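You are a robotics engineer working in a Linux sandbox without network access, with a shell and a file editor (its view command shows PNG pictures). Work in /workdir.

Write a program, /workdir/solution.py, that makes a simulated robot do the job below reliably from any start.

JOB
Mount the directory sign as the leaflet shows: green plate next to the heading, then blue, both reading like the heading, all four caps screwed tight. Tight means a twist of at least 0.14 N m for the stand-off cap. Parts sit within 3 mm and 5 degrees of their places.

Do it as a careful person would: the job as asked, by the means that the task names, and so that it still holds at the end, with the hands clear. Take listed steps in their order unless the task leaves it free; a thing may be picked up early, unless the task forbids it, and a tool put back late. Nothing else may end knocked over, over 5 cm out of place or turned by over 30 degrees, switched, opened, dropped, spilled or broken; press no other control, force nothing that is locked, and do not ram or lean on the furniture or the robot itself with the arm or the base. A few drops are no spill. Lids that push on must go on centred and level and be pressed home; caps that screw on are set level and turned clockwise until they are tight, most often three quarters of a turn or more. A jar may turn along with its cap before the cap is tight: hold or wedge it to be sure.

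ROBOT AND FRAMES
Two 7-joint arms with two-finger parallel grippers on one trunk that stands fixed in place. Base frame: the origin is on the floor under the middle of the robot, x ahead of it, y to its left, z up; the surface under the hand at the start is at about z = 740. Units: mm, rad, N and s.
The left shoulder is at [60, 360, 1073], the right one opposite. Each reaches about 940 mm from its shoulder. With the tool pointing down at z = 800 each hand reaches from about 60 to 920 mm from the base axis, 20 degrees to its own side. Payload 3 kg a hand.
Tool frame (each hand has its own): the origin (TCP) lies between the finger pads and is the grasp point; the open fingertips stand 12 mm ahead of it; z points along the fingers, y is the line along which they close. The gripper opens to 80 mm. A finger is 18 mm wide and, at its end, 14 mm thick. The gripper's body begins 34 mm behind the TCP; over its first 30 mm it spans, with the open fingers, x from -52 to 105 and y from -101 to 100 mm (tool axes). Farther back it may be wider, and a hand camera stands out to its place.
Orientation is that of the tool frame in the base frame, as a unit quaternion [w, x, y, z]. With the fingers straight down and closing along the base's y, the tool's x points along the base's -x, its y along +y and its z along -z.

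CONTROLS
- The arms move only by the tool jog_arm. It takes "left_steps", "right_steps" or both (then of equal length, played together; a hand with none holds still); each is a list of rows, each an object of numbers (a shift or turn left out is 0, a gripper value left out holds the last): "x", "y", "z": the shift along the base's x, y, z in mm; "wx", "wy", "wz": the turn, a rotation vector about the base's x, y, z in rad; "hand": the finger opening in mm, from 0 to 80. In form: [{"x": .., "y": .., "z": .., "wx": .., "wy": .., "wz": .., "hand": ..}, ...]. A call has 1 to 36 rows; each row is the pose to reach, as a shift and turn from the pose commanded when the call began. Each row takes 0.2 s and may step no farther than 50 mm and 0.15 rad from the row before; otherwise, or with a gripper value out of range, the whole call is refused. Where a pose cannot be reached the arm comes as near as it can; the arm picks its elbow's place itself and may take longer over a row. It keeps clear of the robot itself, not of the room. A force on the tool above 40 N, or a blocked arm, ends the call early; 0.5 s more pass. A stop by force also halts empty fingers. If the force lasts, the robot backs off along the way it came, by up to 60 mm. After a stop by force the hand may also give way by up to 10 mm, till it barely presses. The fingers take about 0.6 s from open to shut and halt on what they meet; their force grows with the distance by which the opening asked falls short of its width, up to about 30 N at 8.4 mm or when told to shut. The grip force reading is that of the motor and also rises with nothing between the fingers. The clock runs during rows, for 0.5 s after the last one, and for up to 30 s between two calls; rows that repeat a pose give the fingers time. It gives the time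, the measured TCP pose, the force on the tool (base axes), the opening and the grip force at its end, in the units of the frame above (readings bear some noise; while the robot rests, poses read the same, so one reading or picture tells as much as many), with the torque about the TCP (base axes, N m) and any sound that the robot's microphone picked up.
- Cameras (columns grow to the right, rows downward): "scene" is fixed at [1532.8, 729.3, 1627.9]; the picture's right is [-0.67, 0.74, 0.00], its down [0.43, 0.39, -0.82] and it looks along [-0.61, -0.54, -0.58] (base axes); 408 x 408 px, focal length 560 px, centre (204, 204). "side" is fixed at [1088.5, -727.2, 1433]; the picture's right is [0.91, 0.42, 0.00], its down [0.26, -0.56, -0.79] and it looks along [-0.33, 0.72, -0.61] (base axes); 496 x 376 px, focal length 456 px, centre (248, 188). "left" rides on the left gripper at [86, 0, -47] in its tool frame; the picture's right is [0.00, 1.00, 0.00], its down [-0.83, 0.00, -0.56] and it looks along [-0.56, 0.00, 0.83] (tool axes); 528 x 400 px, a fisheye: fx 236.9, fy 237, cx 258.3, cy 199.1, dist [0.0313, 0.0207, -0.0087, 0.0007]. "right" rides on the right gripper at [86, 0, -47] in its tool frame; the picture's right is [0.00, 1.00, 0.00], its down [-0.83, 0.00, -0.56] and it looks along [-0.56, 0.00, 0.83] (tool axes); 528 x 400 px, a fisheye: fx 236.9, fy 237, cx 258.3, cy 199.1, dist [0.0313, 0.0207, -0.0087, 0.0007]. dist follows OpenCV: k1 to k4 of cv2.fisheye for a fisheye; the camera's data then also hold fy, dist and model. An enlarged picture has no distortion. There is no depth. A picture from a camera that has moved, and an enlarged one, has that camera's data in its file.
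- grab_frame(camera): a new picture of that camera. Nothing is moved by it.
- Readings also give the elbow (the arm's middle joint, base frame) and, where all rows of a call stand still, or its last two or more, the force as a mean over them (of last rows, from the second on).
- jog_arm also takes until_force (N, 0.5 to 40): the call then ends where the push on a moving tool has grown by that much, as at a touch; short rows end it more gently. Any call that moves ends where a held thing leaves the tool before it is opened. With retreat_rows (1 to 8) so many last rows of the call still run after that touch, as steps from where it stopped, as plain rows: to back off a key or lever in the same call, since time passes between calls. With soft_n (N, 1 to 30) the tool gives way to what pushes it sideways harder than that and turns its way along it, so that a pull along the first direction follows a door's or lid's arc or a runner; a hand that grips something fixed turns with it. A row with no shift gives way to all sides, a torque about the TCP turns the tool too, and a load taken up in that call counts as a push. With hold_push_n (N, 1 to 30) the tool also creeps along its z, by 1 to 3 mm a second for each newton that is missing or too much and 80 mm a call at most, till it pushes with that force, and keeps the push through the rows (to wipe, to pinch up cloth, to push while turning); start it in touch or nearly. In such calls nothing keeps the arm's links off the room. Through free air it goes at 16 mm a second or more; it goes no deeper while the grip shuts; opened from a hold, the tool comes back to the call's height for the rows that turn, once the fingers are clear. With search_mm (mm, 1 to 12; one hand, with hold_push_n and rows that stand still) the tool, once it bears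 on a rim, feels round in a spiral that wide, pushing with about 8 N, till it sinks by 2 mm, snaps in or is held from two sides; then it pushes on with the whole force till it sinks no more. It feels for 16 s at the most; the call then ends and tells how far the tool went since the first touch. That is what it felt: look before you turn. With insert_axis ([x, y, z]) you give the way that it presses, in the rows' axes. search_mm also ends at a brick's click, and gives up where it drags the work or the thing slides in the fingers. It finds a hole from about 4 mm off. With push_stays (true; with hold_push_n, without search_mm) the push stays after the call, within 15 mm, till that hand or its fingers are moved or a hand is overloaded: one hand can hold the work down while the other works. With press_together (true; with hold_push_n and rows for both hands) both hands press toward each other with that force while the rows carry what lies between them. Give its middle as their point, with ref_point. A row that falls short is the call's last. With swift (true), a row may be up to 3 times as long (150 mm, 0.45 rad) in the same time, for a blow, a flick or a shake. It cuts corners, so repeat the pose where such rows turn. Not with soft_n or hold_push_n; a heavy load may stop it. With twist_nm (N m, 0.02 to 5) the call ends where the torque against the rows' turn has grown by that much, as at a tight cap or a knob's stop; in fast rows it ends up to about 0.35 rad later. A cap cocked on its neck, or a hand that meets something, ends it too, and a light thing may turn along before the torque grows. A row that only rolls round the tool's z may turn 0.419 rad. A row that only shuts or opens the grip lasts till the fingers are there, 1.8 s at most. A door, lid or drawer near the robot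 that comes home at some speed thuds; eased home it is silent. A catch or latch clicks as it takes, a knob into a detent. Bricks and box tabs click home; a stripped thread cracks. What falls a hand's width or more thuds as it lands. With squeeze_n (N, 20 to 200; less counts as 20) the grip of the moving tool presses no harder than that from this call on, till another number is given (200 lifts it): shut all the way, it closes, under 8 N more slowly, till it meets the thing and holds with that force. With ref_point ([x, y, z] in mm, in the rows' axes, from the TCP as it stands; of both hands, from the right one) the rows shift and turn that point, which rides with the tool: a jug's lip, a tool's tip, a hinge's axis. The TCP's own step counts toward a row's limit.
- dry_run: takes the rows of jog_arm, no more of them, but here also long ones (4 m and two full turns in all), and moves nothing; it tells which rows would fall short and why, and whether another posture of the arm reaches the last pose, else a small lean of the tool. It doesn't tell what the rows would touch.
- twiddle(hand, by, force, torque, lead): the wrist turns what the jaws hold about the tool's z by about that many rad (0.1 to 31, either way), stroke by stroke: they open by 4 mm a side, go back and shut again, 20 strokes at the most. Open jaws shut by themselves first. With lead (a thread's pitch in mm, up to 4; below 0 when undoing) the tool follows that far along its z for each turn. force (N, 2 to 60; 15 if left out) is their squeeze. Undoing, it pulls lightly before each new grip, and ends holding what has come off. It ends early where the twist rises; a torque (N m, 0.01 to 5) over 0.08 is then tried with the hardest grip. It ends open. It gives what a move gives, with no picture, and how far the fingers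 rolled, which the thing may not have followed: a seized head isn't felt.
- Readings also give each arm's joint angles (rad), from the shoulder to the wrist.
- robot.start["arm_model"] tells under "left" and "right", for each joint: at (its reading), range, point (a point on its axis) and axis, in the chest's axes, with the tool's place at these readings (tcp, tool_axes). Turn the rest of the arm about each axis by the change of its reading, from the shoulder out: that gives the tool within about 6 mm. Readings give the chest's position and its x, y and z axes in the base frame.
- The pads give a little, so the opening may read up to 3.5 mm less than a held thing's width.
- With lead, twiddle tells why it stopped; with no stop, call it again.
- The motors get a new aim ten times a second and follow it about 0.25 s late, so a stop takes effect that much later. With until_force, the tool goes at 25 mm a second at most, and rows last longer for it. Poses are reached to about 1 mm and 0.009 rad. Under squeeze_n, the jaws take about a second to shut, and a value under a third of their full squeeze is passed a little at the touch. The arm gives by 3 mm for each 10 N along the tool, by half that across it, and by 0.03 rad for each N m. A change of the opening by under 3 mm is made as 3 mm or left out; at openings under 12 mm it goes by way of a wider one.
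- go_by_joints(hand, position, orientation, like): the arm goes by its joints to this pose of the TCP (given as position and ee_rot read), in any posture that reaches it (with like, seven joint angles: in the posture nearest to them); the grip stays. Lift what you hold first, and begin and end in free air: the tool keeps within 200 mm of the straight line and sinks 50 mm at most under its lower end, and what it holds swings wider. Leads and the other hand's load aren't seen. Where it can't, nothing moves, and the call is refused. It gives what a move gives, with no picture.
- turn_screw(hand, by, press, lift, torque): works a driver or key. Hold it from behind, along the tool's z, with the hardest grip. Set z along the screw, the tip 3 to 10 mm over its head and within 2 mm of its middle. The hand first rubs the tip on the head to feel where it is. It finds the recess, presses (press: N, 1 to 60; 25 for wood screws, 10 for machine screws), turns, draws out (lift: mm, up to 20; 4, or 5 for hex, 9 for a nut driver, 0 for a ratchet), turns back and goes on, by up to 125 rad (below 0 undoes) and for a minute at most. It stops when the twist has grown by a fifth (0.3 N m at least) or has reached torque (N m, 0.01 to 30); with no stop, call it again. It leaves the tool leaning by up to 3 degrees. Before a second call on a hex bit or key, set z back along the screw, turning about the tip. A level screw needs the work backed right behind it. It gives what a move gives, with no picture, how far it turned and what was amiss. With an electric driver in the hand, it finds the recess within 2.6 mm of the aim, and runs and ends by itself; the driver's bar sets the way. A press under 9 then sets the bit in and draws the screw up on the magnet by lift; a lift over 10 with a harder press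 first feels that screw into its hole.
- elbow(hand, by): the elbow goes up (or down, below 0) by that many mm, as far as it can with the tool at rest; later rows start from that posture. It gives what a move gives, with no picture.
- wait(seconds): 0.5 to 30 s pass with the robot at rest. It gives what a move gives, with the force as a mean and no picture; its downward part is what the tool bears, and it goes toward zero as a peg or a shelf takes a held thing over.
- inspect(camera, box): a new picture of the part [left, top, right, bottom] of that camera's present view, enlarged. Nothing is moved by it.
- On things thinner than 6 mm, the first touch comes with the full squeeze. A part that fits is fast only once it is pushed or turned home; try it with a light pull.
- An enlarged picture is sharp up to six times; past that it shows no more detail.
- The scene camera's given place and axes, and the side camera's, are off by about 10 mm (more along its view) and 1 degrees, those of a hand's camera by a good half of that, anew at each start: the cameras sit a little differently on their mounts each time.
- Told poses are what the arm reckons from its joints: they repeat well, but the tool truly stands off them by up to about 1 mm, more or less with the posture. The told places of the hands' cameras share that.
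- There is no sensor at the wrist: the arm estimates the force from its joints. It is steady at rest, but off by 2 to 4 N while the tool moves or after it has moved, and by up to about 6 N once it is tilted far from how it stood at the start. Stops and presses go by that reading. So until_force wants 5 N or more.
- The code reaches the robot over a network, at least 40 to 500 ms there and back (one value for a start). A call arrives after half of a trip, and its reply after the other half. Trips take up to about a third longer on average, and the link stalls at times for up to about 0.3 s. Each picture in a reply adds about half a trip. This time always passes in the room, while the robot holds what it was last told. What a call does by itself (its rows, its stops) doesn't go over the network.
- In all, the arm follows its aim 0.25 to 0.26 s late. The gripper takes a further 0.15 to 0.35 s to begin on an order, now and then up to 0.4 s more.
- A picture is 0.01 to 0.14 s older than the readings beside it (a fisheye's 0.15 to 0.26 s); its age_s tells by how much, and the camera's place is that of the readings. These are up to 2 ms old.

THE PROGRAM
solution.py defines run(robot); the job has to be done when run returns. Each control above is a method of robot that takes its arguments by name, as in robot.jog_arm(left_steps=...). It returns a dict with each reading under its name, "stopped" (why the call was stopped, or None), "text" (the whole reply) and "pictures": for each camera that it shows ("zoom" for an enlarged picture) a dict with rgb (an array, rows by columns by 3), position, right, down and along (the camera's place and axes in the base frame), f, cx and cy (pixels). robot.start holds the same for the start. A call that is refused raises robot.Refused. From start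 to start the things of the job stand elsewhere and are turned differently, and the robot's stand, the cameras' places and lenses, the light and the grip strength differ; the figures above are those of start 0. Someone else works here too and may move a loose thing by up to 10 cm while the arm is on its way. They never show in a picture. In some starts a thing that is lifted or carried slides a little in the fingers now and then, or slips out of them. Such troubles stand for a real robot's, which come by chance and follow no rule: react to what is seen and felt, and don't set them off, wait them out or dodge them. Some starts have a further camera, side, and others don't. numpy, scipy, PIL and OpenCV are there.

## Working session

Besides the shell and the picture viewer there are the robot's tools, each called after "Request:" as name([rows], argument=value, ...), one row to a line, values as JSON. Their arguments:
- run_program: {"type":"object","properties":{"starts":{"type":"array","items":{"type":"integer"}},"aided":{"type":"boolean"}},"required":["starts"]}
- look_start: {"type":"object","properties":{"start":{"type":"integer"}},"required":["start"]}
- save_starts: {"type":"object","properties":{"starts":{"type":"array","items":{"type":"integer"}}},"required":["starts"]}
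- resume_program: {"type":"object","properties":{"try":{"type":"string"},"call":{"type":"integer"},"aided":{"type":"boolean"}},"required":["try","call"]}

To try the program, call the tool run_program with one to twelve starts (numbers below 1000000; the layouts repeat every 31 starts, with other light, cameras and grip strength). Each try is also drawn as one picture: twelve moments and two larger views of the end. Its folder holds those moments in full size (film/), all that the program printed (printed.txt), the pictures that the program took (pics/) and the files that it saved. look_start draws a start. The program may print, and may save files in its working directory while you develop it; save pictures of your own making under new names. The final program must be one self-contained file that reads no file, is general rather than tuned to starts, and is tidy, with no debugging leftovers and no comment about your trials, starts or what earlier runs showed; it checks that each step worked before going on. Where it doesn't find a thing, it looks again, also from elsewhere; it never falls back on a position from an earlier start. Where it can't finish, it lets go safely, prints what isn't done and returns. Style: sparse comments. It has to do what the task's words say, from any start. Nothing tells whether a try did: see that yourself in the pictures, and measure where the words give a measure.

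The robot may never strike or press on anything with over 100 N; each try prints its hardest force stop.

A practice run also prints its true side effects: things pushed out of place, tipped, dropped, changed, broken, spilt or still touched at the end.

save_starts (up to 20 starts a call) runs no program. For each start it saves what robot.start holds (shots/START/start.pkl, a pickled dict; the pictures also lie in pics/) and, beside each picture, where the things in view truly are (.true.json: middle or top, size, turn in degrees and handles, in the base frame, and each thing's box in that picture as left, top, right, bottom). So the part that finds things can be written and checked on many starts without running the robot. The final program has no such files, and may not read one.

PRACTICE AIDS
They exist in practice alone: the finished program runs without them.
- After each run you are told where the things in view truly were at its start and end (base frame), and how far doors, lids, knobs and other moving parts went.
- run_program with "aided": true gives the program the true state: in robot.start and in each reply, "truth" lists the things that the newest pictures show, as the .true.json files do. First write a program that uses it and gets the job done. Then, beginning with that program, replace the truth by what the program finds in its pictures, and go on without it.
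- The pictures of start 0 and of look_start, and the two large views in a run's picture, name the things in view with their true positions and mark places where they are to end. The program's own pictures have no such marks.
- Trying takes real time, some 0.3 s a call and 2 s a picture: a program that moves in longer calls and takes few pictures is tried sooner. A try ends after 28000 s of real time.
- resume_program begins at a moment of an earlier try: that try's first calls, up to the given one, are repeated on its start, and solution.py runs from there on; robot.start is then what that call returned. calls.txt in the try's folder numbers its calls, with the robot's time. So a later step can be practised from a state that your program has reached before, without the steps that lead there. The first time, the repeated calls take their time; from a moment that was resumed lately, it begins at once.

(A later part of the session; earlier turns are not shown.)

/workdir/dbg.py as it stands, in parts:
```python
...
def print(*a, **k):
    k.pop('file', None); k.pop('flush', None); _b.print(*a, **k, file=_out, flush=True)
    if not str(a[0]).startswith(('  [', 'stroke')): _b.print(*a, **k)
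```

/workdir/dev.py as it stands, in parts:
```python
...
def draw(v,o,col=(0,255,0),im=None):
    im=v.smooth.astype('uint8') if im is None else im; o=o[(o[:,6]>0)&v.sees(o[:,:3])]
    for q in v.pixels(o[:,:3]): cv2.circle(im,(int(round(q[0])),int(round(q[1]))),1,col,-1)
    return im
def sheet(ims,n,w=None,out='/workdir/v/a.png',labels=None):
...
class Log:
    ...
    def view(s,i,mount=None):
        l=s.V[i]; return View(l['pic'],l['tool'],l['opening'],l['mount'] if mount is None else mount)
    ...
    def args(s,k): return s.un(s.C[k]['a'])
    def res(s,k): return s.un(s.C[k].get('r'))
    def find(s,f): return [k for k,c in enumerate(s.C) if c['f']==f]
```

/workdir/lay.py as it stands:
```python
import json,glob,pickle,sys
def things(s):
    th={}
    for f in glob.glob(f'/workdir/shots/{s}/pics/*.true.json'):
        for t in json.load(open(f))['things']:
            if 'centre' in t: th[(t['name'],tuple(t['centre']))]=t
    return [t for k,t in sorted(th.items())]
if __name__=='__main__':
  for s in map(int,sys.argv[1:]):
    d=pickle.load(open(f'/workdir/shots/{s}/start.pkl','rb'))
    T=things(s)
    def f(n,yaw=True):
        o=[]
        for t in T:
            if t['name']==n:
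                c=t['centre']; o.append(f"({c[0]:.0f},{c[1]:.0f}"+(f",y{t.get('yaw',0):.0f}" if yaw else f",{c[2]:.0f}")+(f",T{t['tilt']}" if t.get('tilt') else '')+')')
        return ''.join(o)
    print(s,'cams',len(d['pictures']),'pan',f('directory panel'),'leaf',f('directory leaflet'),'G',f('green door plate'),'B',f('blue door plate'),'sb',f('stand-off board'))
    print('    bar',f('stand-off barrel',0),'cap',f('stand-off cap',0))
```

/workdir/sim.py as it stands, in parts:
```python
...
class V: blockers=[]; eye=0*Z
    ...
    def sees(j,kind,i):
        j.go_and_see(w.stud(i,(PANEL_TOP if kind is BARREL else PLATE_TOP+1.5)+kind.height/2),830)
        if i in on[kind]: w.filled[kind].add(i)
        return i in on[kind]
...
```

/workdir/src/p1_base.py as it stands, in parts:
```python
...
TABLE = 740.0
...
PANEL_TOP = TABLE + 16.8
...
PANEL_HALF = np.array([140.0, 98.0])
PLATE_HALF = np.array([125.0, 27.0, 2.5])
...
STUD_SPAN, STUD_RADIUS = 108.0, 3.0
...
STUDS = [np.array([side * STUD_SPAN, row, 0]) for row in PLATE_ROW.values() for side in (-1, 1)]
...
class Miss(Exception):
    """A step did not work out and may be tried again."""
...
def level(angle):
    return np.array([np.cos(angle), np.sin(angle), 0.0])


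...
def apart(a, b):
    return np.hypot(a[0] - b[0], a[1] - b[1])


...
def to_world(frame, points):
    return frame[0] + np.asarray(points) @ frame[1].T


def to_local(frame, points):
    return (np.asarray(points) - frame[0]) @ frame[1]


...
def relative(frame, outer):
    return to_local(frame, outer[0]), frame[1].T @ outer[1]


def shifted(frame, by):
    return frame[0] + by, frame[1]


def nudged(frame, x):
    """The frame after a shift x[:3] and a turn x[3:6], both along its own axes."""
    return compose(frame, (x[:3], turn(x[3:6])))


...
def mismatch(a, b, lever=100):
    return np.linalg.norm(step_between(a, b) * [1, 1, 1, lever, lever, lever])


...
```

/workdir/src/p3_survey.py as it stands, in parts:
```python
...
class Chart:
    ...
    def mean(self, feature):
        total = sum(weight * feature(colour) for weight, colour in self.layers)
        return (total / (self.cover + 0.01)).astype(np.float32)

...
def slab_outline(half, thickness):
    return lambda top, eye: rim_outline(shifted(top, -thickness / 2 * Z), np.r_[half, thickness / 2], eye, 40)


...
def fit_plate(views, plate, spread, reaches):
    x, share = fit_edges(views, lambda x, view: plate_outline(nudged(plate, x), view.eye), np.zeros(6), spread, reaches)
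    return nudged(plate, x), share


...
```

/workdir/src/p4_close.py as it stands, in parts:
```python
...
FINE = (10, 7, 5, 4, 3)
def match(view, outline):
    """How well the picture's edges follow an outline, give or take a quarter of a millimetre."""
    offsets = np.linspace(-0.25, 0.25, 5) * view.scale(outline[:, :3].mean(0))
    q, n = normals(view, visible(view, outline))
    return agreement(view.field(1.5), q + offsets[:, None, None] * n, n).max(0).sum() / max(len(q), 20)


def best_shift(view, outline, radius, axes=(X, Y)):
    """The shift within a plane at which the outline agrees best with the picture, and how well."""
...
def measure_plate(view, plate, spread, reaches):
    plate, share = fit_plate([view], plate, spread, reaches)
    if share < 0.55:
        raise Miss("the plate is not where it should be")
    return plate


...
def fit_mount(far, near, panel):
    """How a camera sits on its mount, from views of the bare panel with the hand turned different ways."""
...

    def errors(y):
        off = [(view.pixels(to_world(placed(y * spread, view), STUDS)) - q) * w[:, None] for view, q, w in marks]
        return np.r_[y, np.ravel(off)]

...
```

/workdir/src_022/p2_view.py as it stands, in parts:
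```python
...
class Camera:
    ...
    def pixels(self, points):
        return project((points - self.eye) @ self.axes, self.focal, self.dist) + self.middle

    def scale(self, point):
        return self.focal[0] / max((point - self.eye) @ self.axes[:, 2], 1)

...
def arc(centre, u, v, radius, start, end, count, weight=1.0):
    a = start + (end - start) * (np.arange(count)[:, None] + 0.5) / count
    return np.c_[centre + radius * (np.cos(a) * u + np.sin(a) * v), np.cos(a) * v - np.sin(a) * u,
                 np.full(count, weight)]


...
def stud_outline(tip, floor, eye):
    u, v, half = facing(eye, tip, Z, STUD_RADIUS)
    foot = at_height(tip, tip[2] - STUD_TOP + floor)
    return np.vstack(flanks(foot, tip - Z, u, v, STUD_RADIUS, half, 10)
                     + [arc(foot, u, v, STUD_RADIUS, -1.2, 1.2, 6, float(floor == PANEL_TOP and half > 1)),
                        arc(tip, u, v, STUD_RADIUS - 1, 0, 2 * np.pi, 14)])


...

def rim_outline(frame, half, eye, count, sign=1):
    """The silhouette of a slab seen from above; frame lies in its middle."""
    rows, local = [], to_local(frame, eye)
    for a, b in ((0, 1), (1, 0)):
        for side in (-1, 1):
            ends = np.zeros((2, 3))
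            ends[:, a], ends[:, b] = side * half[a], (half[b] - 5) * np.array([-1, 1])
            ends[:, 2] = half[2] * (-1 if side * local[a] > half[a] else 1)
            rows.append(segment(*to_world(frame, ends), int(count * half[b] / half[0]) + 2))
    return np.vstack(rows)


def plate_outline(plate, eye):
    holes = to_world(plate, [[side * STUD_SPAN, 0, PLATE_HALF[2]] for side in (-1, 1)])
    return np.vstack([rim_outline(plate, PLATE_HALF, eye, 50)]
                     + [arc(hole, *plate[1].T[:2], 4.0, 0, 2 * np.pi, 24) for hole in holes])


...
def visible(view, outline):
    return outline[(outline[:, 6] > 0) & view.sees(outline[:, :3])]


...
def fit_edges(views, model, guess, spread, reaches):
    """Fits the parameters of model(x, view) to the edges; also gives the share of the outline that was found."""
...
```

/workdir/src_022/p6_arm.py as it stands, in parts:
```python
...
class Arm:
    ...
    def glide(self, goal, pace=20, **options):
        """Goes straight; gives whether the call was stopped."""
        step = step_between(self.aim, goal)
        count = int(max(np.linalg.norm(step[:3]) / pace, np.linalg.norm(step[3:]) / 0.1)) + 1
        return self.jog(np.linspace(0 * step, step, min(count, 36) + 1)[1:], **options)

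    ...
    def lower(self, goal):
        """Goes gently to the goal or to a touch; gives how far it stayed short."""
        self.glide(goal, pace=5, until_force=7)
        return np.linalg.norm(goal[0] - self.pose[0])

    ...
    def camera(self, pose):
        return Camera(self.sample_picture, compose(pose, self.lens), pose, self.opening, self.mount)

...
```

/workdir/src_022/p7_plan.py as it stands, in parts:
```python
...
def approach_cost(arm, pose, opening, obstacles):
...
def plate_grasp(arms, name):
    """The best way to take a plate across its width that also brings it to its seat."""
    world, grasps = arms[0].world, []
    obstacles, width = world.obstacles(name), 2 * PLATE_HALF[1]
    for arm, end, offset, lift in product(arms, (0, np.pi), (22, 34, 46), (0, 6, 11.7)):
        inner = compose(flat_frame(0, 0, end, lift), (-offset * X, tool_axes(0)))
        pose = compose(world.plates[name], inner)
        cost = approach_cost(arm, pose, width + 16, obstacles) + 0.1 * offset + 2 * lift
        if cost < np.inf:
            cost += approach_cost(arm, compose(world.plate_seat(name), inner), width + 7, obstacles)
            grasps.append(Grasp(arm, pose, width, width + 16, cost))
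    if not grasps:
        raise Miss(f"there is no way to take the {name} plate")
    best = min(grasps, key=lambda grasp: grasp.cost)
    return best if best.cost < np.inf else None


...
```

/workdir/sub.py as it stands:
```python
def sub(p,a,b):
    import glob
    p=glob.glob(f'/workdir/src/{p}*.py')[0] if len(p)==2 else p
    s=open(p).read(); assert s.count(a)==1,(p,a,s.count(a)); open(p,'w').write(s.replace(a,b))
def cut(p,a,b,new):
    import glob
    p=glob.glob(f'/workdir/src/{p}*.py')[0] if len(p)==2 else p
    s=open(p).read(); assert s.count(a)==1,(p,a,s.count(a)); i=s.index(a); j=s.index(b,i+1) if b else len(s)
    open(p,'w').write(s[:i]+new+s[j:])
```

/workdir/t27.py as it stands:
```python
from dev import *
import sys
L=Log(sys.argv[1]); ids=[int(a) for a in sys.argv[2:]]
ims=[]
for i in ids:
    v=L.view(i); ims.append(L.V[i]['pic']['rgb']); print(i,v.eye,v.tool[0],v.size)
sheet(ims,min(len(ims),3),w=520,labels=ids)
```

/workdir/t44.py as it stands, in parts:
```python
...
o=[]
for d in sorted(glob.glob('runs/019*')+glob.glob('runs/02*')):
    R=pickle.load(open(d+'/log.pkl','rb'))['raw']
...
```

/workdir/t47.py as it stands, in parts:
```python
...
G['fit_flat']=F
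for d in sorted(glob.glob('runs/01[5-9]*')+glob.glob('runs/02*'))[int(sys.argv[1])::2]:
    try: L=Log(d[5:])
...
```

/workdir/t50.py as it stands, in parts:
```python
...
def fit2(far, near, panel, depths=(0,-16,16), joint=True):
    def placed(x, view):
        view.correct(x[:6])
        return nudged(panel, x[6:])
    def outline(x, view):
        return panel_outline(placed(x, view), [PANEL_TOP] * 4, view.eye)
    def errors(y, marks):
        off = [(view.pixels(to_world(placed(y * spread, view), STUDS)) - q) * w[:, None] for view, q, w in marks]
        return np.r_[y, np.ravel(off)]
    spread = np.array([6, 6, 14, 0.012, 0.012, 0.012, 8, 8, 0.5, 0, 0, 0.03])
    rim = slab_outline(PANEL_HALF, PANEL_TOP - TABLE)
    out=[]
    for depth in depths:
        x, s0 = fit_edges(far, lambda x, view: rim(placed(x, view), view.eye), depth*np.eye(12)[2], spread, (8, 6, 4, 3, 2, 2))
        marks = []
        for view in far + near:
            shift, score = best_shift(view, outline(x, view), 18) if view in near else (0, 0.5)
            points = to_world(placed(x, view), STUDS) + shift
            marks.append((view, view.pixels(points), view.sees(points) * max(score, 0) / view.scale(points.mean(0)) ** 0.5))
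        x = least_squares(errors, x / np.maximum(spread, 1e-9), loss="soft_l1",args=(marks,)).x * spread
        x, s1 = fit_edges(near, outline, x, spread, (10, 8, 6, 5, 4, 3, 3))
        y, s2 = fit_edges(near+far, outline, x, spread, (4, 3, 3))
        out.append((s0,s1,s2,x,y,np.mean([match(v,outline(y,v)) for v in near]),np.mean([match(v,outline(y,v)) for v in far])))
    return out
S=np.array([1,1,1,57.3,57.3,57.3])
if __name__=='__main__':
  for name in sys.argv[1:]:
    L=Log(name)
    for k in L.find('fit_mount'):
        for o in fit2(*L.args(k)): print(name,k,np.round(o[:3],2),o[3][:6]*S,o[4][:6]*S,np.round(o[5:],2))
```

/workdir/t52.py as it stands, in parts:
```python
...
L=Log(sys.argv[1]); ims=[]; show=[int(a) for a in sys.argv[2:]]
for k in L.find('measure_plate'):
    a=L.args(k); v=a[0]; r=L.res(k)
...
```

View /workdir/v/a.png

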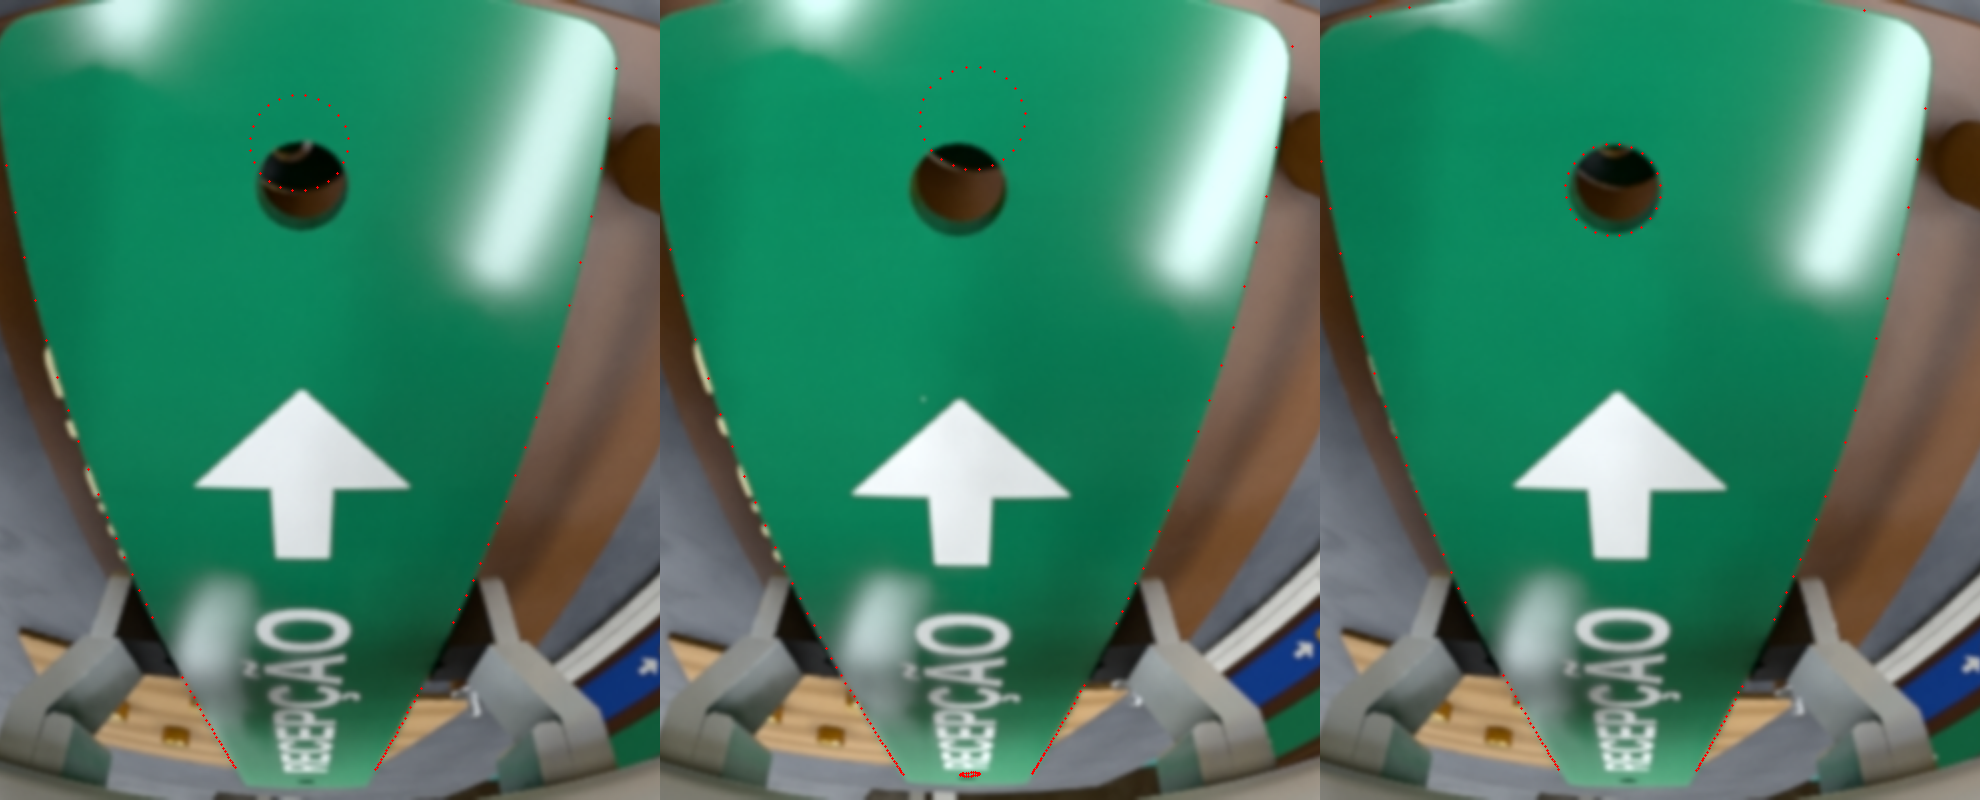

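```bash
cd /workdir && cat > e3.py <<'E'
from sub import *
sub('p4','''    plate, share = fit_plate([view], plate, spread, reaches)
    if share < 0.55:''','''    guesses = [shifted(plate, along * plate[1][:, 0]) for along in sorted(range(-12, 13, 3), key=abs)]
    plate, share = max((fit_plate([view], guess, spread, reaches) for guess in guesses), key=lambda fit: fit[1])
    if share < 0.55:''')
cut('p4','''    def errors(y):''',None,'''    def errors(y, marks):
        off = [(view.pixels(to_world(placed(y * spread, view), STUDS)) - q) * w[:, None] for view, q, w in marks]
        return np.r_[y, np.ravel(off)]

    def mark(x, view):
        shift, score = best_shift(view, outline(x, view), 18) if view in near else (0, 0.5)
        points = to_world(placed(x, view), STUDS) + shift
        return view, view.pixels(points), view.sees(points) * max(score, 0) / view.scale(points.mean(0)) ** 0.5

    def fit_from(guess):
        x, _ = fit_edges(far, lambda x, view: rim(placed(x, view), view.eye), guess, spread, (8, 6, 4, 3, 2, 2))
        marks = [mark(x, view) for view in far + near]
        x = least_squares(errors, x / np.maximum(spread, 1e-9), loss="soft_l1", args=(marks,)).x * spread
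        x, _ = fit_edges(near, outline, x, spread, (10, 8, 6, 5, 4))
        return fit_edges(far + near, outline, x, spread, (4, 3, 3, 3))

    spread = np.array([6, 6, 14, 0.012, 0.012, 0.012, 8, 8, 0.5, 0, 0, 0.03])
    rim = slab_outline(PANEL_HALF, PANEL_TOP - TABLE)
    guesses = [np.r_[0, 0, depth, np.zeros(9)] for depth in (0, -12, 12, -24, 24)]
    x, share = max(map(fit_from, guesses), key=lambda fit: fit[1])
    if share < 0.72:
        raise Miss("the panel's studs are not to be seen clearly")
    return x[:6], nudged(panel, x[6:] * [1, 1, 0, 1, 1, 1])


''')
E
python3 e3.py; cat > t53.py <<'E'
from dev import *
import dev,sys
G=dev.__dict__; F0=fit_edges; sh=[]
def F(v,m,g,sp,r):
    x,s=F0(v,m,g,sp,r)
    if r==(4,3,3,3): sh.append(s)
    return x,s
G['fit_edges']=F; S=np.array([1,1,1,57.3,57.3,57.3]); n=0
for d in sorted(glob.glob('runs/018*')+glob.glob('runs/019*')+glob.glob('runs/02*'))[int(sys.argv[1])::2]:
    L=Log(d[5:])
    for k in L.find('fit_mount'):
        sh.clear(); old=L.res(k)
        try: m,p=fit_mount(*L.args(k))
        except Miss: print(d[5:],k,'MISS',np.round(sh,2)); continue
        dd=(m-old[0])*S if old else np.full(6,99)
        if min(sh)<.85 or np.abs(dd[:3]).max()>1.2: print('M',d[5:],k,np.round(sh,2),m*S,dd,flush=True)
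    for k in L.find('measure_plate'):
        a=L.args(k); old=L.res(k); n+=1
        try: r=measure_plate(*a)
        except Miss: print('P',d[5:],k,'MISS',old is None); continue
        s=lambda f:round(fit_plate([a[0]],f,[.1]*3+[.001]*3,(3,))[1],2)
        if old is None or mismatch(r,old)>1: print('P',d[5:],k,old and to_local(old,r[0]),old and s(old),s(r),flush=True)
print(n)
E
(python3 t53.py 0 > o0.txt 2>&1 & python3 t53.py 1 > o1.txt 2>&1; wait); cat o0.txt o1.txt | sort | cut -c1-170
```

```text
022_start75 2 MISS [0.5  0.6  0.51 0.52 0.48]
84
88
M 018_start24 2 [0.91 0.91 0.91 0.68 0.91] [-7.66  1.2   1.96 -0.14 -0.29 -0.08] [-0.27 -0.36  0.08 -0.14  0.12  0.14]
M 018_start28 3 [0.95 0.95 0.95 0.58 0.95] [ 0.57  3.85 -7.53 -0.5   0.95 -0.4 ] [ 0.09 -0.22 -0.01 -0.08 -0.03  0.06]
M 018_start9 3 [0.91 0.81 0.78 0.81 0.91] [-2.95 -0.22 10.15  0.12 -0.09 -0.16] [-0.3  -0.26 -0.07 -0.14  0.11 -0.28]
M 019_start10 2 [0.89 0.89 0.89 0.71 0.89] [-4.47  7.1   2.35  0.02  0.14 -0.31] [ 0.04 -0.37 -0.11 -0.14 -0.    0.28]
M 019_start13 2 [0.94 0.93 0.93 0.93 0.46] [-2.73 -3.45 -0.2   0.47 -0.07  0.35] [ 0.38  0.11 -0.02  0.05 -0.13  0.26]
M 019_start13 3 [0.85 0.92 0.92 0.83 0.92] [-1.62 -2.49  7.58  0.33 -0.11  0.02] [ 1.31  0.43 -0.02  0.21 -0.48  1.13]
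M 019_start21 2 [0.94 0.94 0.94 0.32 0.94] [-0.33  1.49  6.62  0.42 -0.26 -0.23] [ 0.26 -0.21 -0.03 -0.08 -0.09  0.27]
M 019_start22 3 [0.89 0.89 0.71 0.89 0.7 ] [-2.89 -1.78  5.17  0.34 -0.27  0.12] [ 0.21  0.19  0.08  0.1  -0.08  0.15]
M 019_start5 3 [0.94 0.94 0.94 0.94 0.8 ] [0.7  1.93 1.9  0.26 0.56 0.1 ] [-0.39  0.02 -0.02  0.01  0.17  0.03]
M 019_start6 3 [0.95 0.95 0.95 0.95 0.71] [  0.63   5.78 -12.94   0.8    0.07   0.33] [ 0.08 -0.2   0.07 -0.08 -0.03  0.1 ]
M 020_start29 2 [0.94 0.94 0.53 0.94 0.6 ] [  3.85   1.81 -16.71   0.33  -0.15   0.47] [ 0.21 -0.57  0.19 -0.22 -0.07  0.27]
M 020_start7 3 [0.93 0.93 0.48 0.93 0.53] [-4.8   1.17  1.7   0.48 -0.59  0.68] [ 0.59 -0.29  0.17 -0.1  -0.22  0.32]
M 021_start12 3 [0.94 0.94 0.75 0.79 0.94] [-1.41 -1.55  5.07  0.21  0.24 -0.3 ] [-0.2  -0.05  0.07 -0.02  0.1   0.09]
M 021_start14 2 [0.94 0.94 0.95 0.94 0.39] [  6.56   2.29 -14.91   0.24  -0.42   0.04] [ 0.71 -0.23  0.05 -0.11 -0.25  0.35]
M 021_start15 3 [0.9  0.9  0.9  0.9  0.72] [-1.73  3.02 -5.91  0.42  0.18 -0.33] [ 0.1  -0.03  0.02  0.   -0.03  0.1 ]
M 022_start75 7 [0.89 0.57 0.89 0.56 0.89] [ 4.88 -1.34 21.19  0.16 -0.81  0.02] [ 0.81 -0.27  0.1  -0.16 -0.39  0.21]
M 022_start75 8 [0.94 0.94 0.94 0.8  0.94] [ 0.92 -1.44 -2.18  0.24  0.17  0.14] [ 1.13 -0.1   0.01 -0.04 -0.41  0.62]
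M 022_start81 3 [0.9  0.91 0.9  0.72 0.9 ] [-0.94 -3.43 -3.98  0.47  0.72 -0.43] [-0.71 -0.09  0.11 -0.05  0.25 -0.35]
M 022_start82 2 [0.91 0.91 0.91 0.91 0.57] [  2.95   4.53 -10.48   0.07  -0.27  -0.15] [ 0.18  0.09  0.03  0.05 -0.06  0.24]
M 022_start82 3 [0.94 0.94 0.94 0.58 0.94] [3.91 6.26 7.49 0.03 0.2  0.37] [ 0.34  0.11  0.03  0.07 -0.14  0.3 ]
M 022_start85 2 [0.93 0.93 0.93 0.7  0.93] [ 0.86 -0.5  11.54 -0.11  0.31  0.07] [-0.04 -0.61 -0.01 -0.27  0.03  0.07]
M 022_start85 3 [0.94 0.94 0.94 0.79 0.94] [ 3.96  4.53  0.9  -0.14  0.42 -0.36] [-0.56  0.09  0.02  0.05  0.23 -0.19]
M 022_start89 2 [0.91 0.91 0.91 0.91 0.46] [ 1.07 10.51 -4.53  0.24 -0.12 -0.26] [ 0.06 -0.48 -0.16 -0.2  -0.01  0.27]
M 022_start92 3 [0.94 0.94 0.94 0.94 0.36] [ 1.47  2.57 -2.76  0.65  0.27 -0.35] [-0.3  -0.15  0.04 -0.06  0.12 -0.11]
M 023_start101 3 [0.9  0.9  0.9  0.9  0.46] [ 1.61  2.33 -5.86 -0.12 -0.04  0.14] [-0.47  0.09 -0.11  0.02  0.18 -0.22]
M 023_start102 3 [0.95 0.95 0.95 0.95 0.65] [-4.88  3.14  0.03  0.11  0.2   0.75] [ 0.74 -0.3  -0.04 -0.14 -0.31  0.15]
M 023_start106 2 [0.94 0.94 0.62 0.61 0.59] [-8.92 -0.06 -9.72 -0.03 -0.49 -0.3 ] [ 0.07 -0.05  0.08  0.01 -0.    0.25]
M 023_start106 3 [0.93 0.68 0.93 0.49 0.93] [-1.81 -4.89  4.37  0.04  0.84 -0.12] [-0.38 -0.04  0.05 -0.02  0.15 -0.11]
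M 023_start93 2 [0.9  0.9  0.9  0.76 0.9 ] [-0.38  1.76  2.06 -0.07  0.1  -0.56] [-0.37 -0.11  0.13 -0.03  0.14 -0.31]
M 023_start94 3 [0.91 0.91 0.91 0.91 0.39] [-1.91 -0.07 -5.38 -0.09 -0.04 -0.07] [-0.2  -0.38 -0.09 -0.16  0.08 -0.1 ]
M 023_start95 3 [0.63 0.94 0.57 0.94 0.55] [ -4.82   1.81 -11.16  -0.11  -0.09  -0.68] [99 99 99 99 99 99]
M 023_start95 6 [0.93 0.93 0.93 0.47 0.93] [-5.73 -3.09 11.47 -0.22  0.11  0.6 ] [-0.13 -0.19  0.06 -0.08  0.07  0.03]
M 023_start95 7 [0.91 0.93 0.7  0.92 0.61] [ -5.29   1.87 -11.42  -0.09   0.04  -0.76] [-1.76 -4.39 -2.07 -1.76  0.62 -0.79]
M 023_start96 2 [0.94 0.94 0.57 0.94 0.47] [ 0.01  2.99  0.98  0.38 -0.19 -0.26] [ 0.47 -0.26 -0.09 -0.11 -0.18  0.39]
M 023_start97 3 [0.95 0.95 0.77 0.74 0.78] [ 8.07  0.54 -5.    0.23  0.19 -0.18] [-0.19 -0.21  0.19 -0.11  0.09  0.11]
P 018_start24 72 [12.73 -0.03  0.02] 0.97 1.0
P 018_start25 121 [8.43 0.01 0.07] 0.95 0.99
P 018_start25 123 [9.15 0.   0.  ] 0.92 1.0
P 018_start25 124 [ 9.13  0.02 -0.02] 0.91 0.99
P 018_start25 125 [ 6.89  0.23 -0.  ] 0.91 0.96
P 018_start25 126 [ 9.24  0.1  -0.  ] 0.93 1.0
P 018_start25 127 [9.1 0.  0. ] 0.92 1.0
P 018_start25 128 [ 9.23  0.07 -0.01] 0.91 1.0
P 018_start25 129 [7.71 0.06 0.12] 0.91 0.95
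P 018_start25 130 [13.92 -0.09  0.06] 0.91 0.95
P 018_start25 140 [9.1  0.09 0.01] 0.9 1.0
P 018_start28 125 [11.73 -0.1  -0.02] 0.91 0.97
P 018_start28 127 [11.66 -0.2  -0.04] 0.89 0.97
P 019_start10 52 [ 9.43 -0.14  0.05] 0.99 1.0
P 019_start10 61 [ 9.02  0.05 -0.03] 0.99 1.0
P 019_start21 40 [-9.37  0.04 -0.01] 0.97 1.0
P 019_start21 42 [-9.54  0.17 -0.06] 0.96 1.0
P 019_start22 50 [ 8.75 -0.06  0.02] 0.99 1.0
P 019_start22 56 [ 9.07 -0.02  0.01] 0.98 1.0
P 019_start5 44 [11.4   0.05  0.07] 0.98 1.0
P 020_start11 76 [16.7  -0.    0.03] 0.89 0.96
P 020_start16 110 [17.46  0.09 -0.15] 0.88 0.93
P 020_start7 89 [-11.62   0.07  -0.01] 1.0 1.0
P 021_start15 75 [-12.74  -0.02  -0.01] 0.96 0.98
P 021_start17 85 [12.45 -0.02  0.04] 0.96 1.0
P 022_start75 49 [ 2.99 -0.01  0.01] 0.97 1.0
P 022_start85 58 [2.95 0.33 0.19] 0.98 0.98
P 022_start88 44 [ 6.22 -0.19  0.24] 0.97 0.98
P 022_start89 51 [12.62 -0.    0.01] 0.97 0.98
P 022_start89 53 [12.97  0.04 -0.02] 0.93 1.0
P 023_start101 72 [-13.97  -0.01   0.  ] 0.84 0.9
P 023_start111 45 [-3.73 -0.07 -0.03] 0.86 0.99
P 023_start111 46 [-4.58  0.22 -0.06] 0.84 0.95
P 023_start111 47 [-4.96  0.46 -0.02] 0.84 0.98
P 023_start111 48 [-5.16  0.46 -0.03] 0.84 0.96
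P 023_start111 49 [-5.33  0.62 -0.06] 0.83 0.95
P 023_start111 50 [-5.41  0.76 -0.04] 0.83 0.95
P 023_start111 51 [12.06 -0.06 -0.02] 0.82 0.93
P 023_start111 52 [-5.86  0.85  0.08] 0.8 0.96
P 023_start93 51 [-12.02  -0.01   0.03] 0.98 1.0
```

```bash
cd /workdir && cat > t54.py <<'E'
from dev import *
import sys
ims=[]; lab=[]
for name,k in [a.split(':') for a in sys.argv[1:]]:
    L=Log(name); k=int(k); a=L.args(k); v=a[0]; old=L.res(k); r=measure_plate(*a)
    im=v.smooth.astype('uint8').copy()
    for f,c in (old,(255,0,0)),(r,(255,255,0)):
        for q in v.pixels(visible(v,plate_outline(f,v.eye))[:,:3]): cv2.circle(im,(int(round(q[0])),int(round(q[1]))),1,c,-1)
    ims.append(im[:,70:450]); lab.append(f'{name} {k}'); print(name,k,relative(v.tool,a[1])[0],relative(v.tool,old)[0],relative(v.tool,r)[0])
sheet(ims,4,labels=lab)
E
python3 t54.py 023_start93:51 019_start10:52 018_start25:121 018_start25:123 020_start11:76 022_start89:53 023_start101:72 022_start85:58
```

```text
023_start93 51 [-21.92  -0.22   6.08] [-21.94   0.27   5.83] [-9.92  0.23  5.74]
019_start10 52 [-21.69   0.33   6.  ] [-22.07   0.78   5.66] [-12.64   0.91   5.59]
018_start25 121 [-21.63  -0.8   -0.04] [-21.11   0.06  -0.54] [-12.67   0.04  -0.64]
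018_start25 123 [-21.98   0.18  -0.27] [-22.14  -0.05  -0.6 ] [-12.99  -0.07  -0.63]
020_start11 76 [-21.66  -0.11  11.47] [-22.07  -0.07  11.67] [-5.36 -0.04 11.54]
022_start89 53 [-21.7    0.01   5.82] [-22.67  -0.28   4.93] [-9.69 -0.3   4.93]
023_start101 72 [-21.96  -0.26   0.  ] [-23.18   0.37  -0.22] [-9.22  0.31 -0.21]
022_start85 58 [-21.58   0.32   6.35] [-21.82   0.03   5.27] [-18.87  -0.31   5.07]
```

View /workdir/v/a.png

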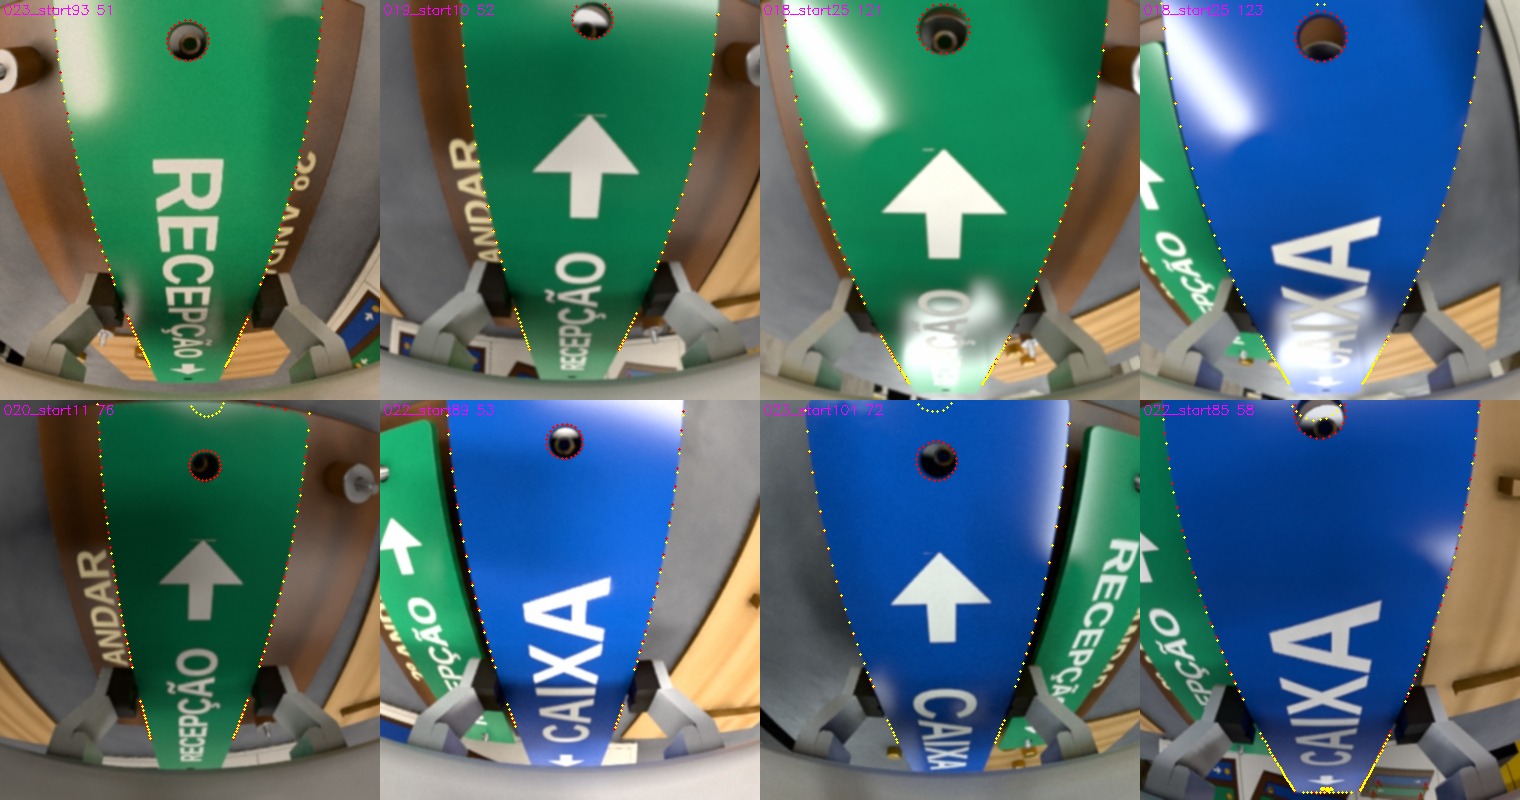

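```bash
cd /workdir && cat > e4.py <<'E'
from sub import *
sub('p2','''def plate_outline(plate, eye):
    holes = to_world(plate, [[side * STUD_SPAN, 0, PLATE_HALF[2]] for side in (-1, 1)])
    return np.vstack([rim_outline(plate, PLATE_HALF, eye, 50)]
                     + [arc(hole, *plate[1].T[:2], 4.0, 0, 2 * np.pi, 24) for hole in holes])
''','''def hole_outline(plate, side):
    return arc(to_world(plate, [side * STUD_SPAN, 0, PLATE_HALF[2]]), *plate[1].T[:2], 4.0, 0, 2 * np.pi, 24)


def plate_outline(plate, eye):
    return np.vstack([rim_outline(plate, PLATE_HALF, eye, 50), hole_outline(plate, -1), hole_outline(plate, 1)])
''')
cut('p4','''    guesses = [shifted(plate, along''','''    if share < 0.55:''','''    """The long edges leave the place along the plate open: the hole that is nearer to the camera settles it."""
    side = np.sign(to_local(plate, view.eye)[0])
    fits = [fit_plate([view], shifted(plate, along * plate[1][:, 0]), spread, reaches) for along in range(-9, 10, 3)]
    plate, share = max(fits, key=lambda fit: fit[1] + match(view, hole_outline(fit[0], side)))
''')
sub('p7','(22, 34, 46)','(28, 36, 46)')
sub('p2','def rim_outline(frame, half, eye, count, sign=1):','def rim_outline(frame, half, eye, count):')
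E
python3 e4.py; sed -i "s/    for k in L.find('fit_mount'):/    for k in []:/" t53.py; (python3 t53.py 0 > o0.txt 2>&1 & python3 t53.py 1 > o1.txt 2>&1; wait); cat o0.txt o1.txt | sort | cut -c1-170 | tail -40
```

```text
84
88
P 023_start102 78 [-1.97  0.05  0.06] 1.0 1.0
P 023_start111 45 [-3.73 -0.07 -0.03] 0.86 0.99
P 023_start111 46 [-4.58  0.21 -0.06] 0.84 0.94
P 023_start111 47 [-4.96  0.46 -0.02] 0.84 0.98
P 023_start111 48 [-5.16  0.46 -0.03] 0.84 0.95
P 023_start111 49 [-5.33  0.62 -0.06] 0.83 0.95
P 023_start111 50 [-5.41  0.76 -0.04] 0.83 0.95
P 023_start111 51 [-5.37  0.66 -0.05] 0.82 0.96
P 023_start111 52 [-5.86  0.85  0.08] 0.8 0.96
```

```bash
cd /workdir && grep -E "DRAG|find_panel|find_stud|Trouble" runs/023_start102/trace.txt | head -22 | cut -c1-150; sed -n 38,56p runs/023_start101/trace.txt | cut -c1-260; python3 t54.py 023_start102:78 && cp v/a.png v/b.png && python3 t27.py 023_start102 39 && python3 -c "
from dev import *
sheet([np.array(Image.open(f)) for f in ('v/a.png','v/b.png')],1)"
```

```text
  [14 t20] #0 find_panel [0, 1, 2, 3, 4, 5] [732.05 -43.11 756.8 ] yaw 163.29 tilt 0.0  (2.7s)
  [56 t105] #21 find_stud [27] [630.44 -33.13 788.8 ] shift [-0.52  0.34  0.  ] m 0.89 (0.0s)
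  [69 t125] #24 find_stud [30] [652.73  39.24 788.8 ] shift [ 0.98 -0.19  0.  ] m 0.95 (0.0s)
  [74 t131] DRAG [0, 2, 'green', 'blue', 2, 0, 3, 1] right 3 [10.  0.  0.] tilt 0.0 expect (746.8-49.1j) 161.9
  [78 t146] #25 find_stud [32] [652.69  40.9  788.8 ] shift [0.54 1.35 0.  ] m 0.82 (0.1s)
  [97 t172] #26 find_panel [33, 34, 35, 36, 37, 38] [745.19 -47.84 756.8 ] yaw 161.49 tilt 0.0  (2.4s)
  [97 t172] DRAG [0, 2, 'green', 'blue', 2, 0, 3, 1] right 3 [ 10.   -17.32   0.  ] tilt 0.0 expect (756.6-63.8j) 162.4
  [100 t192] #29 find_stud [39] MISS the stud is not where it was
Trouble in mounting a barrel: the stud is not where it was.
  [115 t213] #30 find_panel [40, 41, 42, 43, 44, 45] [745.58 -46.95 756.8 ] yaw 161.69 tilt 0.0  (2.4s)
  [119 t233] DRAG [0, 2, 'green', 'blue', 2, 0, 3, 1] right 1 [-21.21  21.21   0.  ] tilt 0.0 expect (723.2-31.9j) 158.4
  [122 t245] #39 find_stud [48] [637.49 -30.59 788.8 ] shift [ 0.09 -0.49  0.  ] m 0.87 (0.1s)
  [141 t272] #40 find_panel [49, 50, 51, 52, 53, 54] [721.77 -36.62 756.8 ] yaw 156.53 tilt 0.0  (2.4s)
  [141 t272] DRAG [0, 2, 'green', 'blue', 2, 0, 3, 1] left 1 [-10.    17.32   0.  ] tilt 0.0 expect (710.4-24.3j) 153.8
  [143 t286] #43 find_stud [55] [616.77 -11.12 788.8 ] shift [ 1.24 -1.01  0.  ] m 0.89 (0.1s)
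  [162 t313] #44 find_panel [56, 57, 58, 59, 60, 61] [710.22 -25.88 756.8 ] yaw 153.85 tilt 0.0  (2.4s)
  [184 t365] #52 find_stud [66] [799.98 -89.3  788.8 ] shift [0.75 0.33 0.  ] m 0.94 (0.0s)
  [189 t371] DRAG [2, 'green', 'blue', 2, 0, 3, 1] right 1 [ 7.76 28.98  0.  ] tilt 0.0 expect (714.3-6.5j) 148.2
  [191 t377] #53 find_stud [68] [605.55   5.6  788.8 ] shift [ 0.24 -0.56  0.  ] m 0.92 (0.1s)
  [210 t404] #54 find_panel [69, 70, 71, 72, 73, 74] [714.44  -8.3  756.8 ] yaw 147.96 tilt 0.0  (2.0s)
  [210 t404] DRAG [2, 'green', 'blue', 2, 0, 3, 1] right 0 [ -7.76 -28.98   0.  ] tilt 0.0 expect (713.3-30.4j) 142.9
  [213 t424] #57 find_stud [75] [798.09 -80.71 788.8 ] shift [1.65 0.14 0.  ] m 0.93 (0.1s)
Trouble in mounting a barrel: what was held has slipped out.
  [100 t180] #26 find_panel [33, 34, 35, 36, 37, 38] [550.47  65.67 756.8 ] yaw -92.08 tilt 0.0  (2.4s)
  [100 t180] #27 find_leaflet [33, 34, 35, 36, 37, 38] [821.8   74.77 741.  ] yaw -179.37 tilt 0.0  (3.9s)
  [100 t180] #28 find_boards [33, 34, 35, 36, 37, 38] [array([ 648., -236.]), array([644., 357.])] (2.6s)
  [102 t192] sees_on_stud barrel 0 False panel [550.47  65.67 756.8 ]
  [102 t192] #29 find_plate [33, 34, 35, 36, 37, 38] [643.34 308.11 762.45] yaw 0.28 tilt 0.7  (2.3s)
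  [102 t192] #30 turn_to_read [33, 34, 35, 36, 37, 38] [643.34 308.11 762.45] yaw 0.28 tilt 0.7  (0.0s)
  [102 t192] #31 find_plate [33, 34, 35, 36, 37, 38] [643.18 403.95 762.74] yaw 0.43 tilt 1.1  (2.3s)
  [102 t192] #32 turn_to_read [33, 34, 35, 36, 37, 38] [643.18 403.95 762.74] yaw 0.43 tilt 1.1  (0.0s)
  [102 t192] #33 find_blobs [33, 34, 35, 36, 37, 38] [(731, -82), (605, -166), (410, -172), (776, -118), (605, -238), (566, -124), (785, -295), (503, -337), (854, -148), (806, 257), (779, -346), (506, -118), (509, -232), (782, -154), (623, -82), (497, 158), (5
  [104 t202] #34 find_part [40] None (0.3s)
  [105 t202] #35 find_part [41] None (0.4s)
  [109 t212] #36 find_part [42] None (0.4s)
  [111 t216] #37 find_part [43] None (0.4s)
  [114 t225] #38 find_part [44] None (0.4s)
  [117 t234] #39 find_part [45] None (0.4s)
  [119 t238] #40 find_part [46] None (0.4s)
  [120 t238] #41 find_part [47] None (0.4s)
  [122 t242] #42 find_part [48] None (0.4s)
023_start102 78 [-21.69  -0.46   5.67] [-22.32  -0.1    5.4 ] [-20.35  -0.05   5.35]
39 [603.5    3.47 862.24] [661.3  41.4 831.3] [528 528]
```

View /workdir/v/a.png

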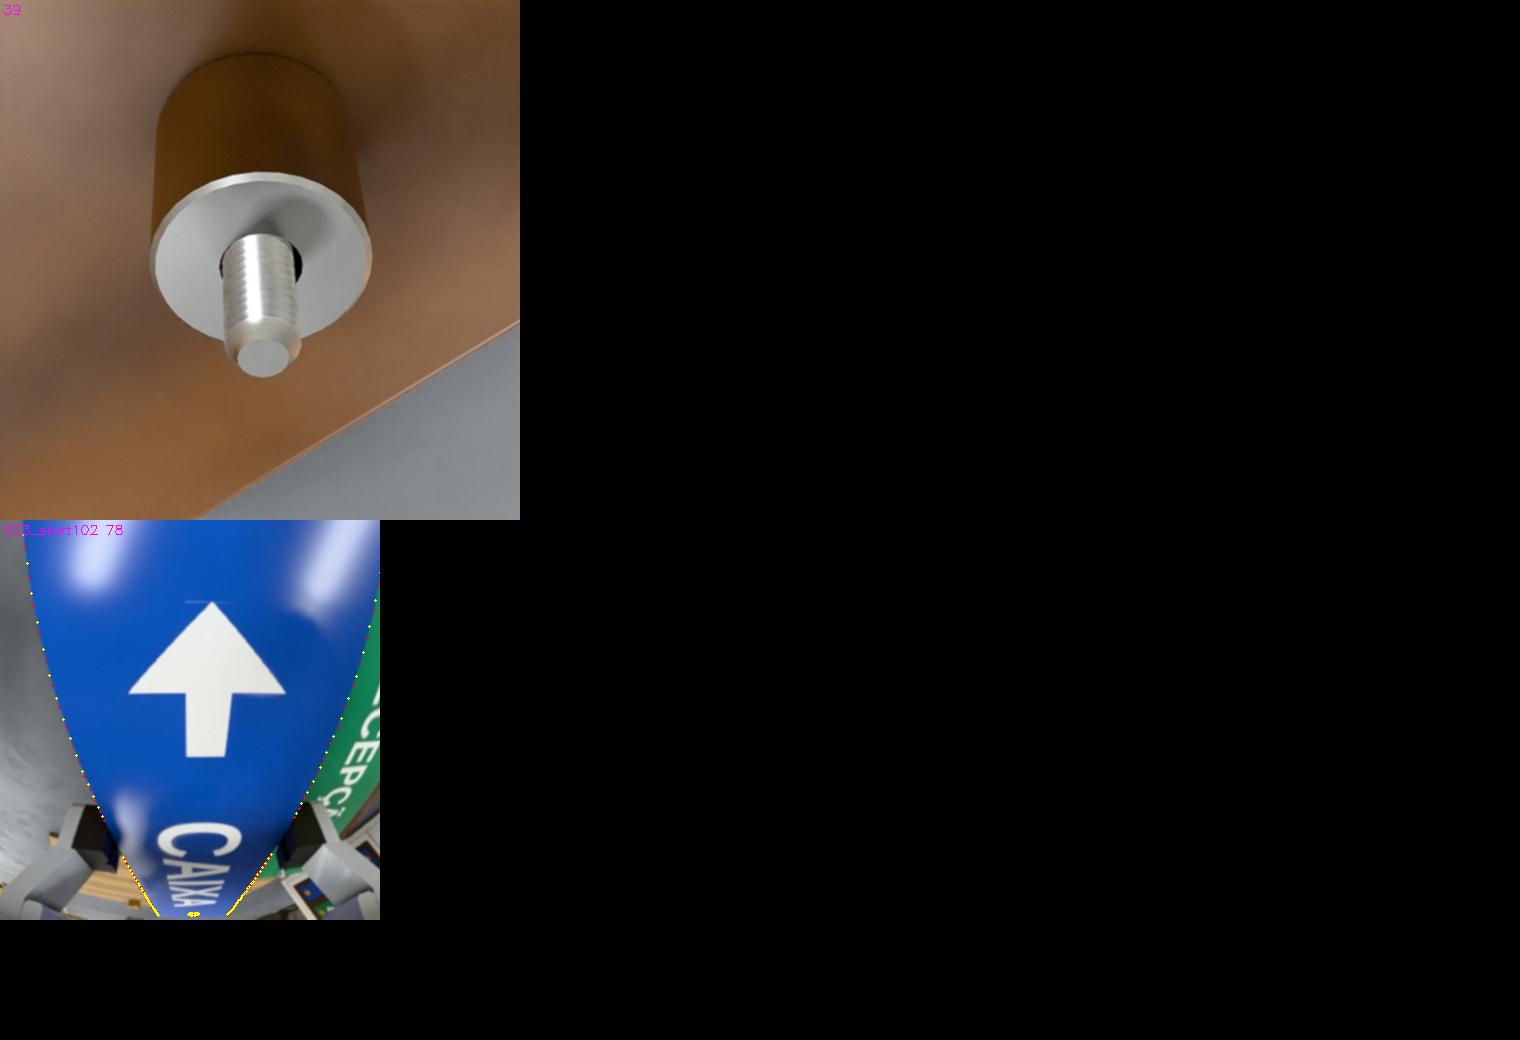

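```bash
cd /workdir && cat > e5.py <<'E'
from sub import *
sub('p4','''    plate, share = max(fits, key=lambda fit: fit[1] + match(view, hole_outline(fit[0], side)))
''','''    plate, share = max(fits, key=lambda fit: fit[1] + match(view, hole_outline(fit[0], side))
                       - 0.02 * apart(fit[0][0], plate[0]))
''')
sub('p7','''        cost = approach_cost(arm, pose, width + 16, obstacles) + 0.1 * offset + 2 * lift
''','''        past_hole = to_world(world.plates[name], -(STUD_SPAN + 7) * level(end) + PLATE_HALF[2] * Z)
        cost = approach_cost(arm, pose, width + 16, obstacles) + 0.1 * offset + 2 * lift
        cost += 12 * (not arm.camera(pose).sees(past_hole))
''')
sub('p6','self.glide(goal, pace=5, until_force=7)','self.glide(goal, pace=3, until_force=7)')
E
python3 e5.py; cat > t55.py <<'E'
from dev import *
L=Log('023_start102'); v,tip,floor=L.args(29); o=stud_outline(tip,floor,v.eye); print(tip,floor,len(visible(v,o)),best_shift(v,o,12))
shift,_=best_shift(v,o,12); x,_=fit_edges([v],lambda x,_:stud_outline(tip+x,floor,v.eye),shift,[1,1,0],FINE); o=stud_outline(tip+x,floor,v.eye); print(x,match(v,o))
sheet([draw(v,o)],1)
ms=[]
for f in glob.glob('runs/02*/trace.txt'): ms+=[float(m) for m in re.findall(r'find_stud.* m (\S+)',open(f).read())]
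print(len(ms),np.sort(ms)[:20])
E
python3 t55.py
```

```text
[661.18  41.44 788.8 ] 776.8 34 (array([-1.6, -6.4,  0. ]), np.float64(0.5686723099596254))
[-2.18 -6.89  0.  ] 0.5313156575673027
258 [0.75 0.8  0.81 0.81 0.81 0.82 0.82 0.82 0.83 0.83 0.84 0.84 0.84 0.84 0.84 0.84 0.85 0.85 0.85 0.85]
```

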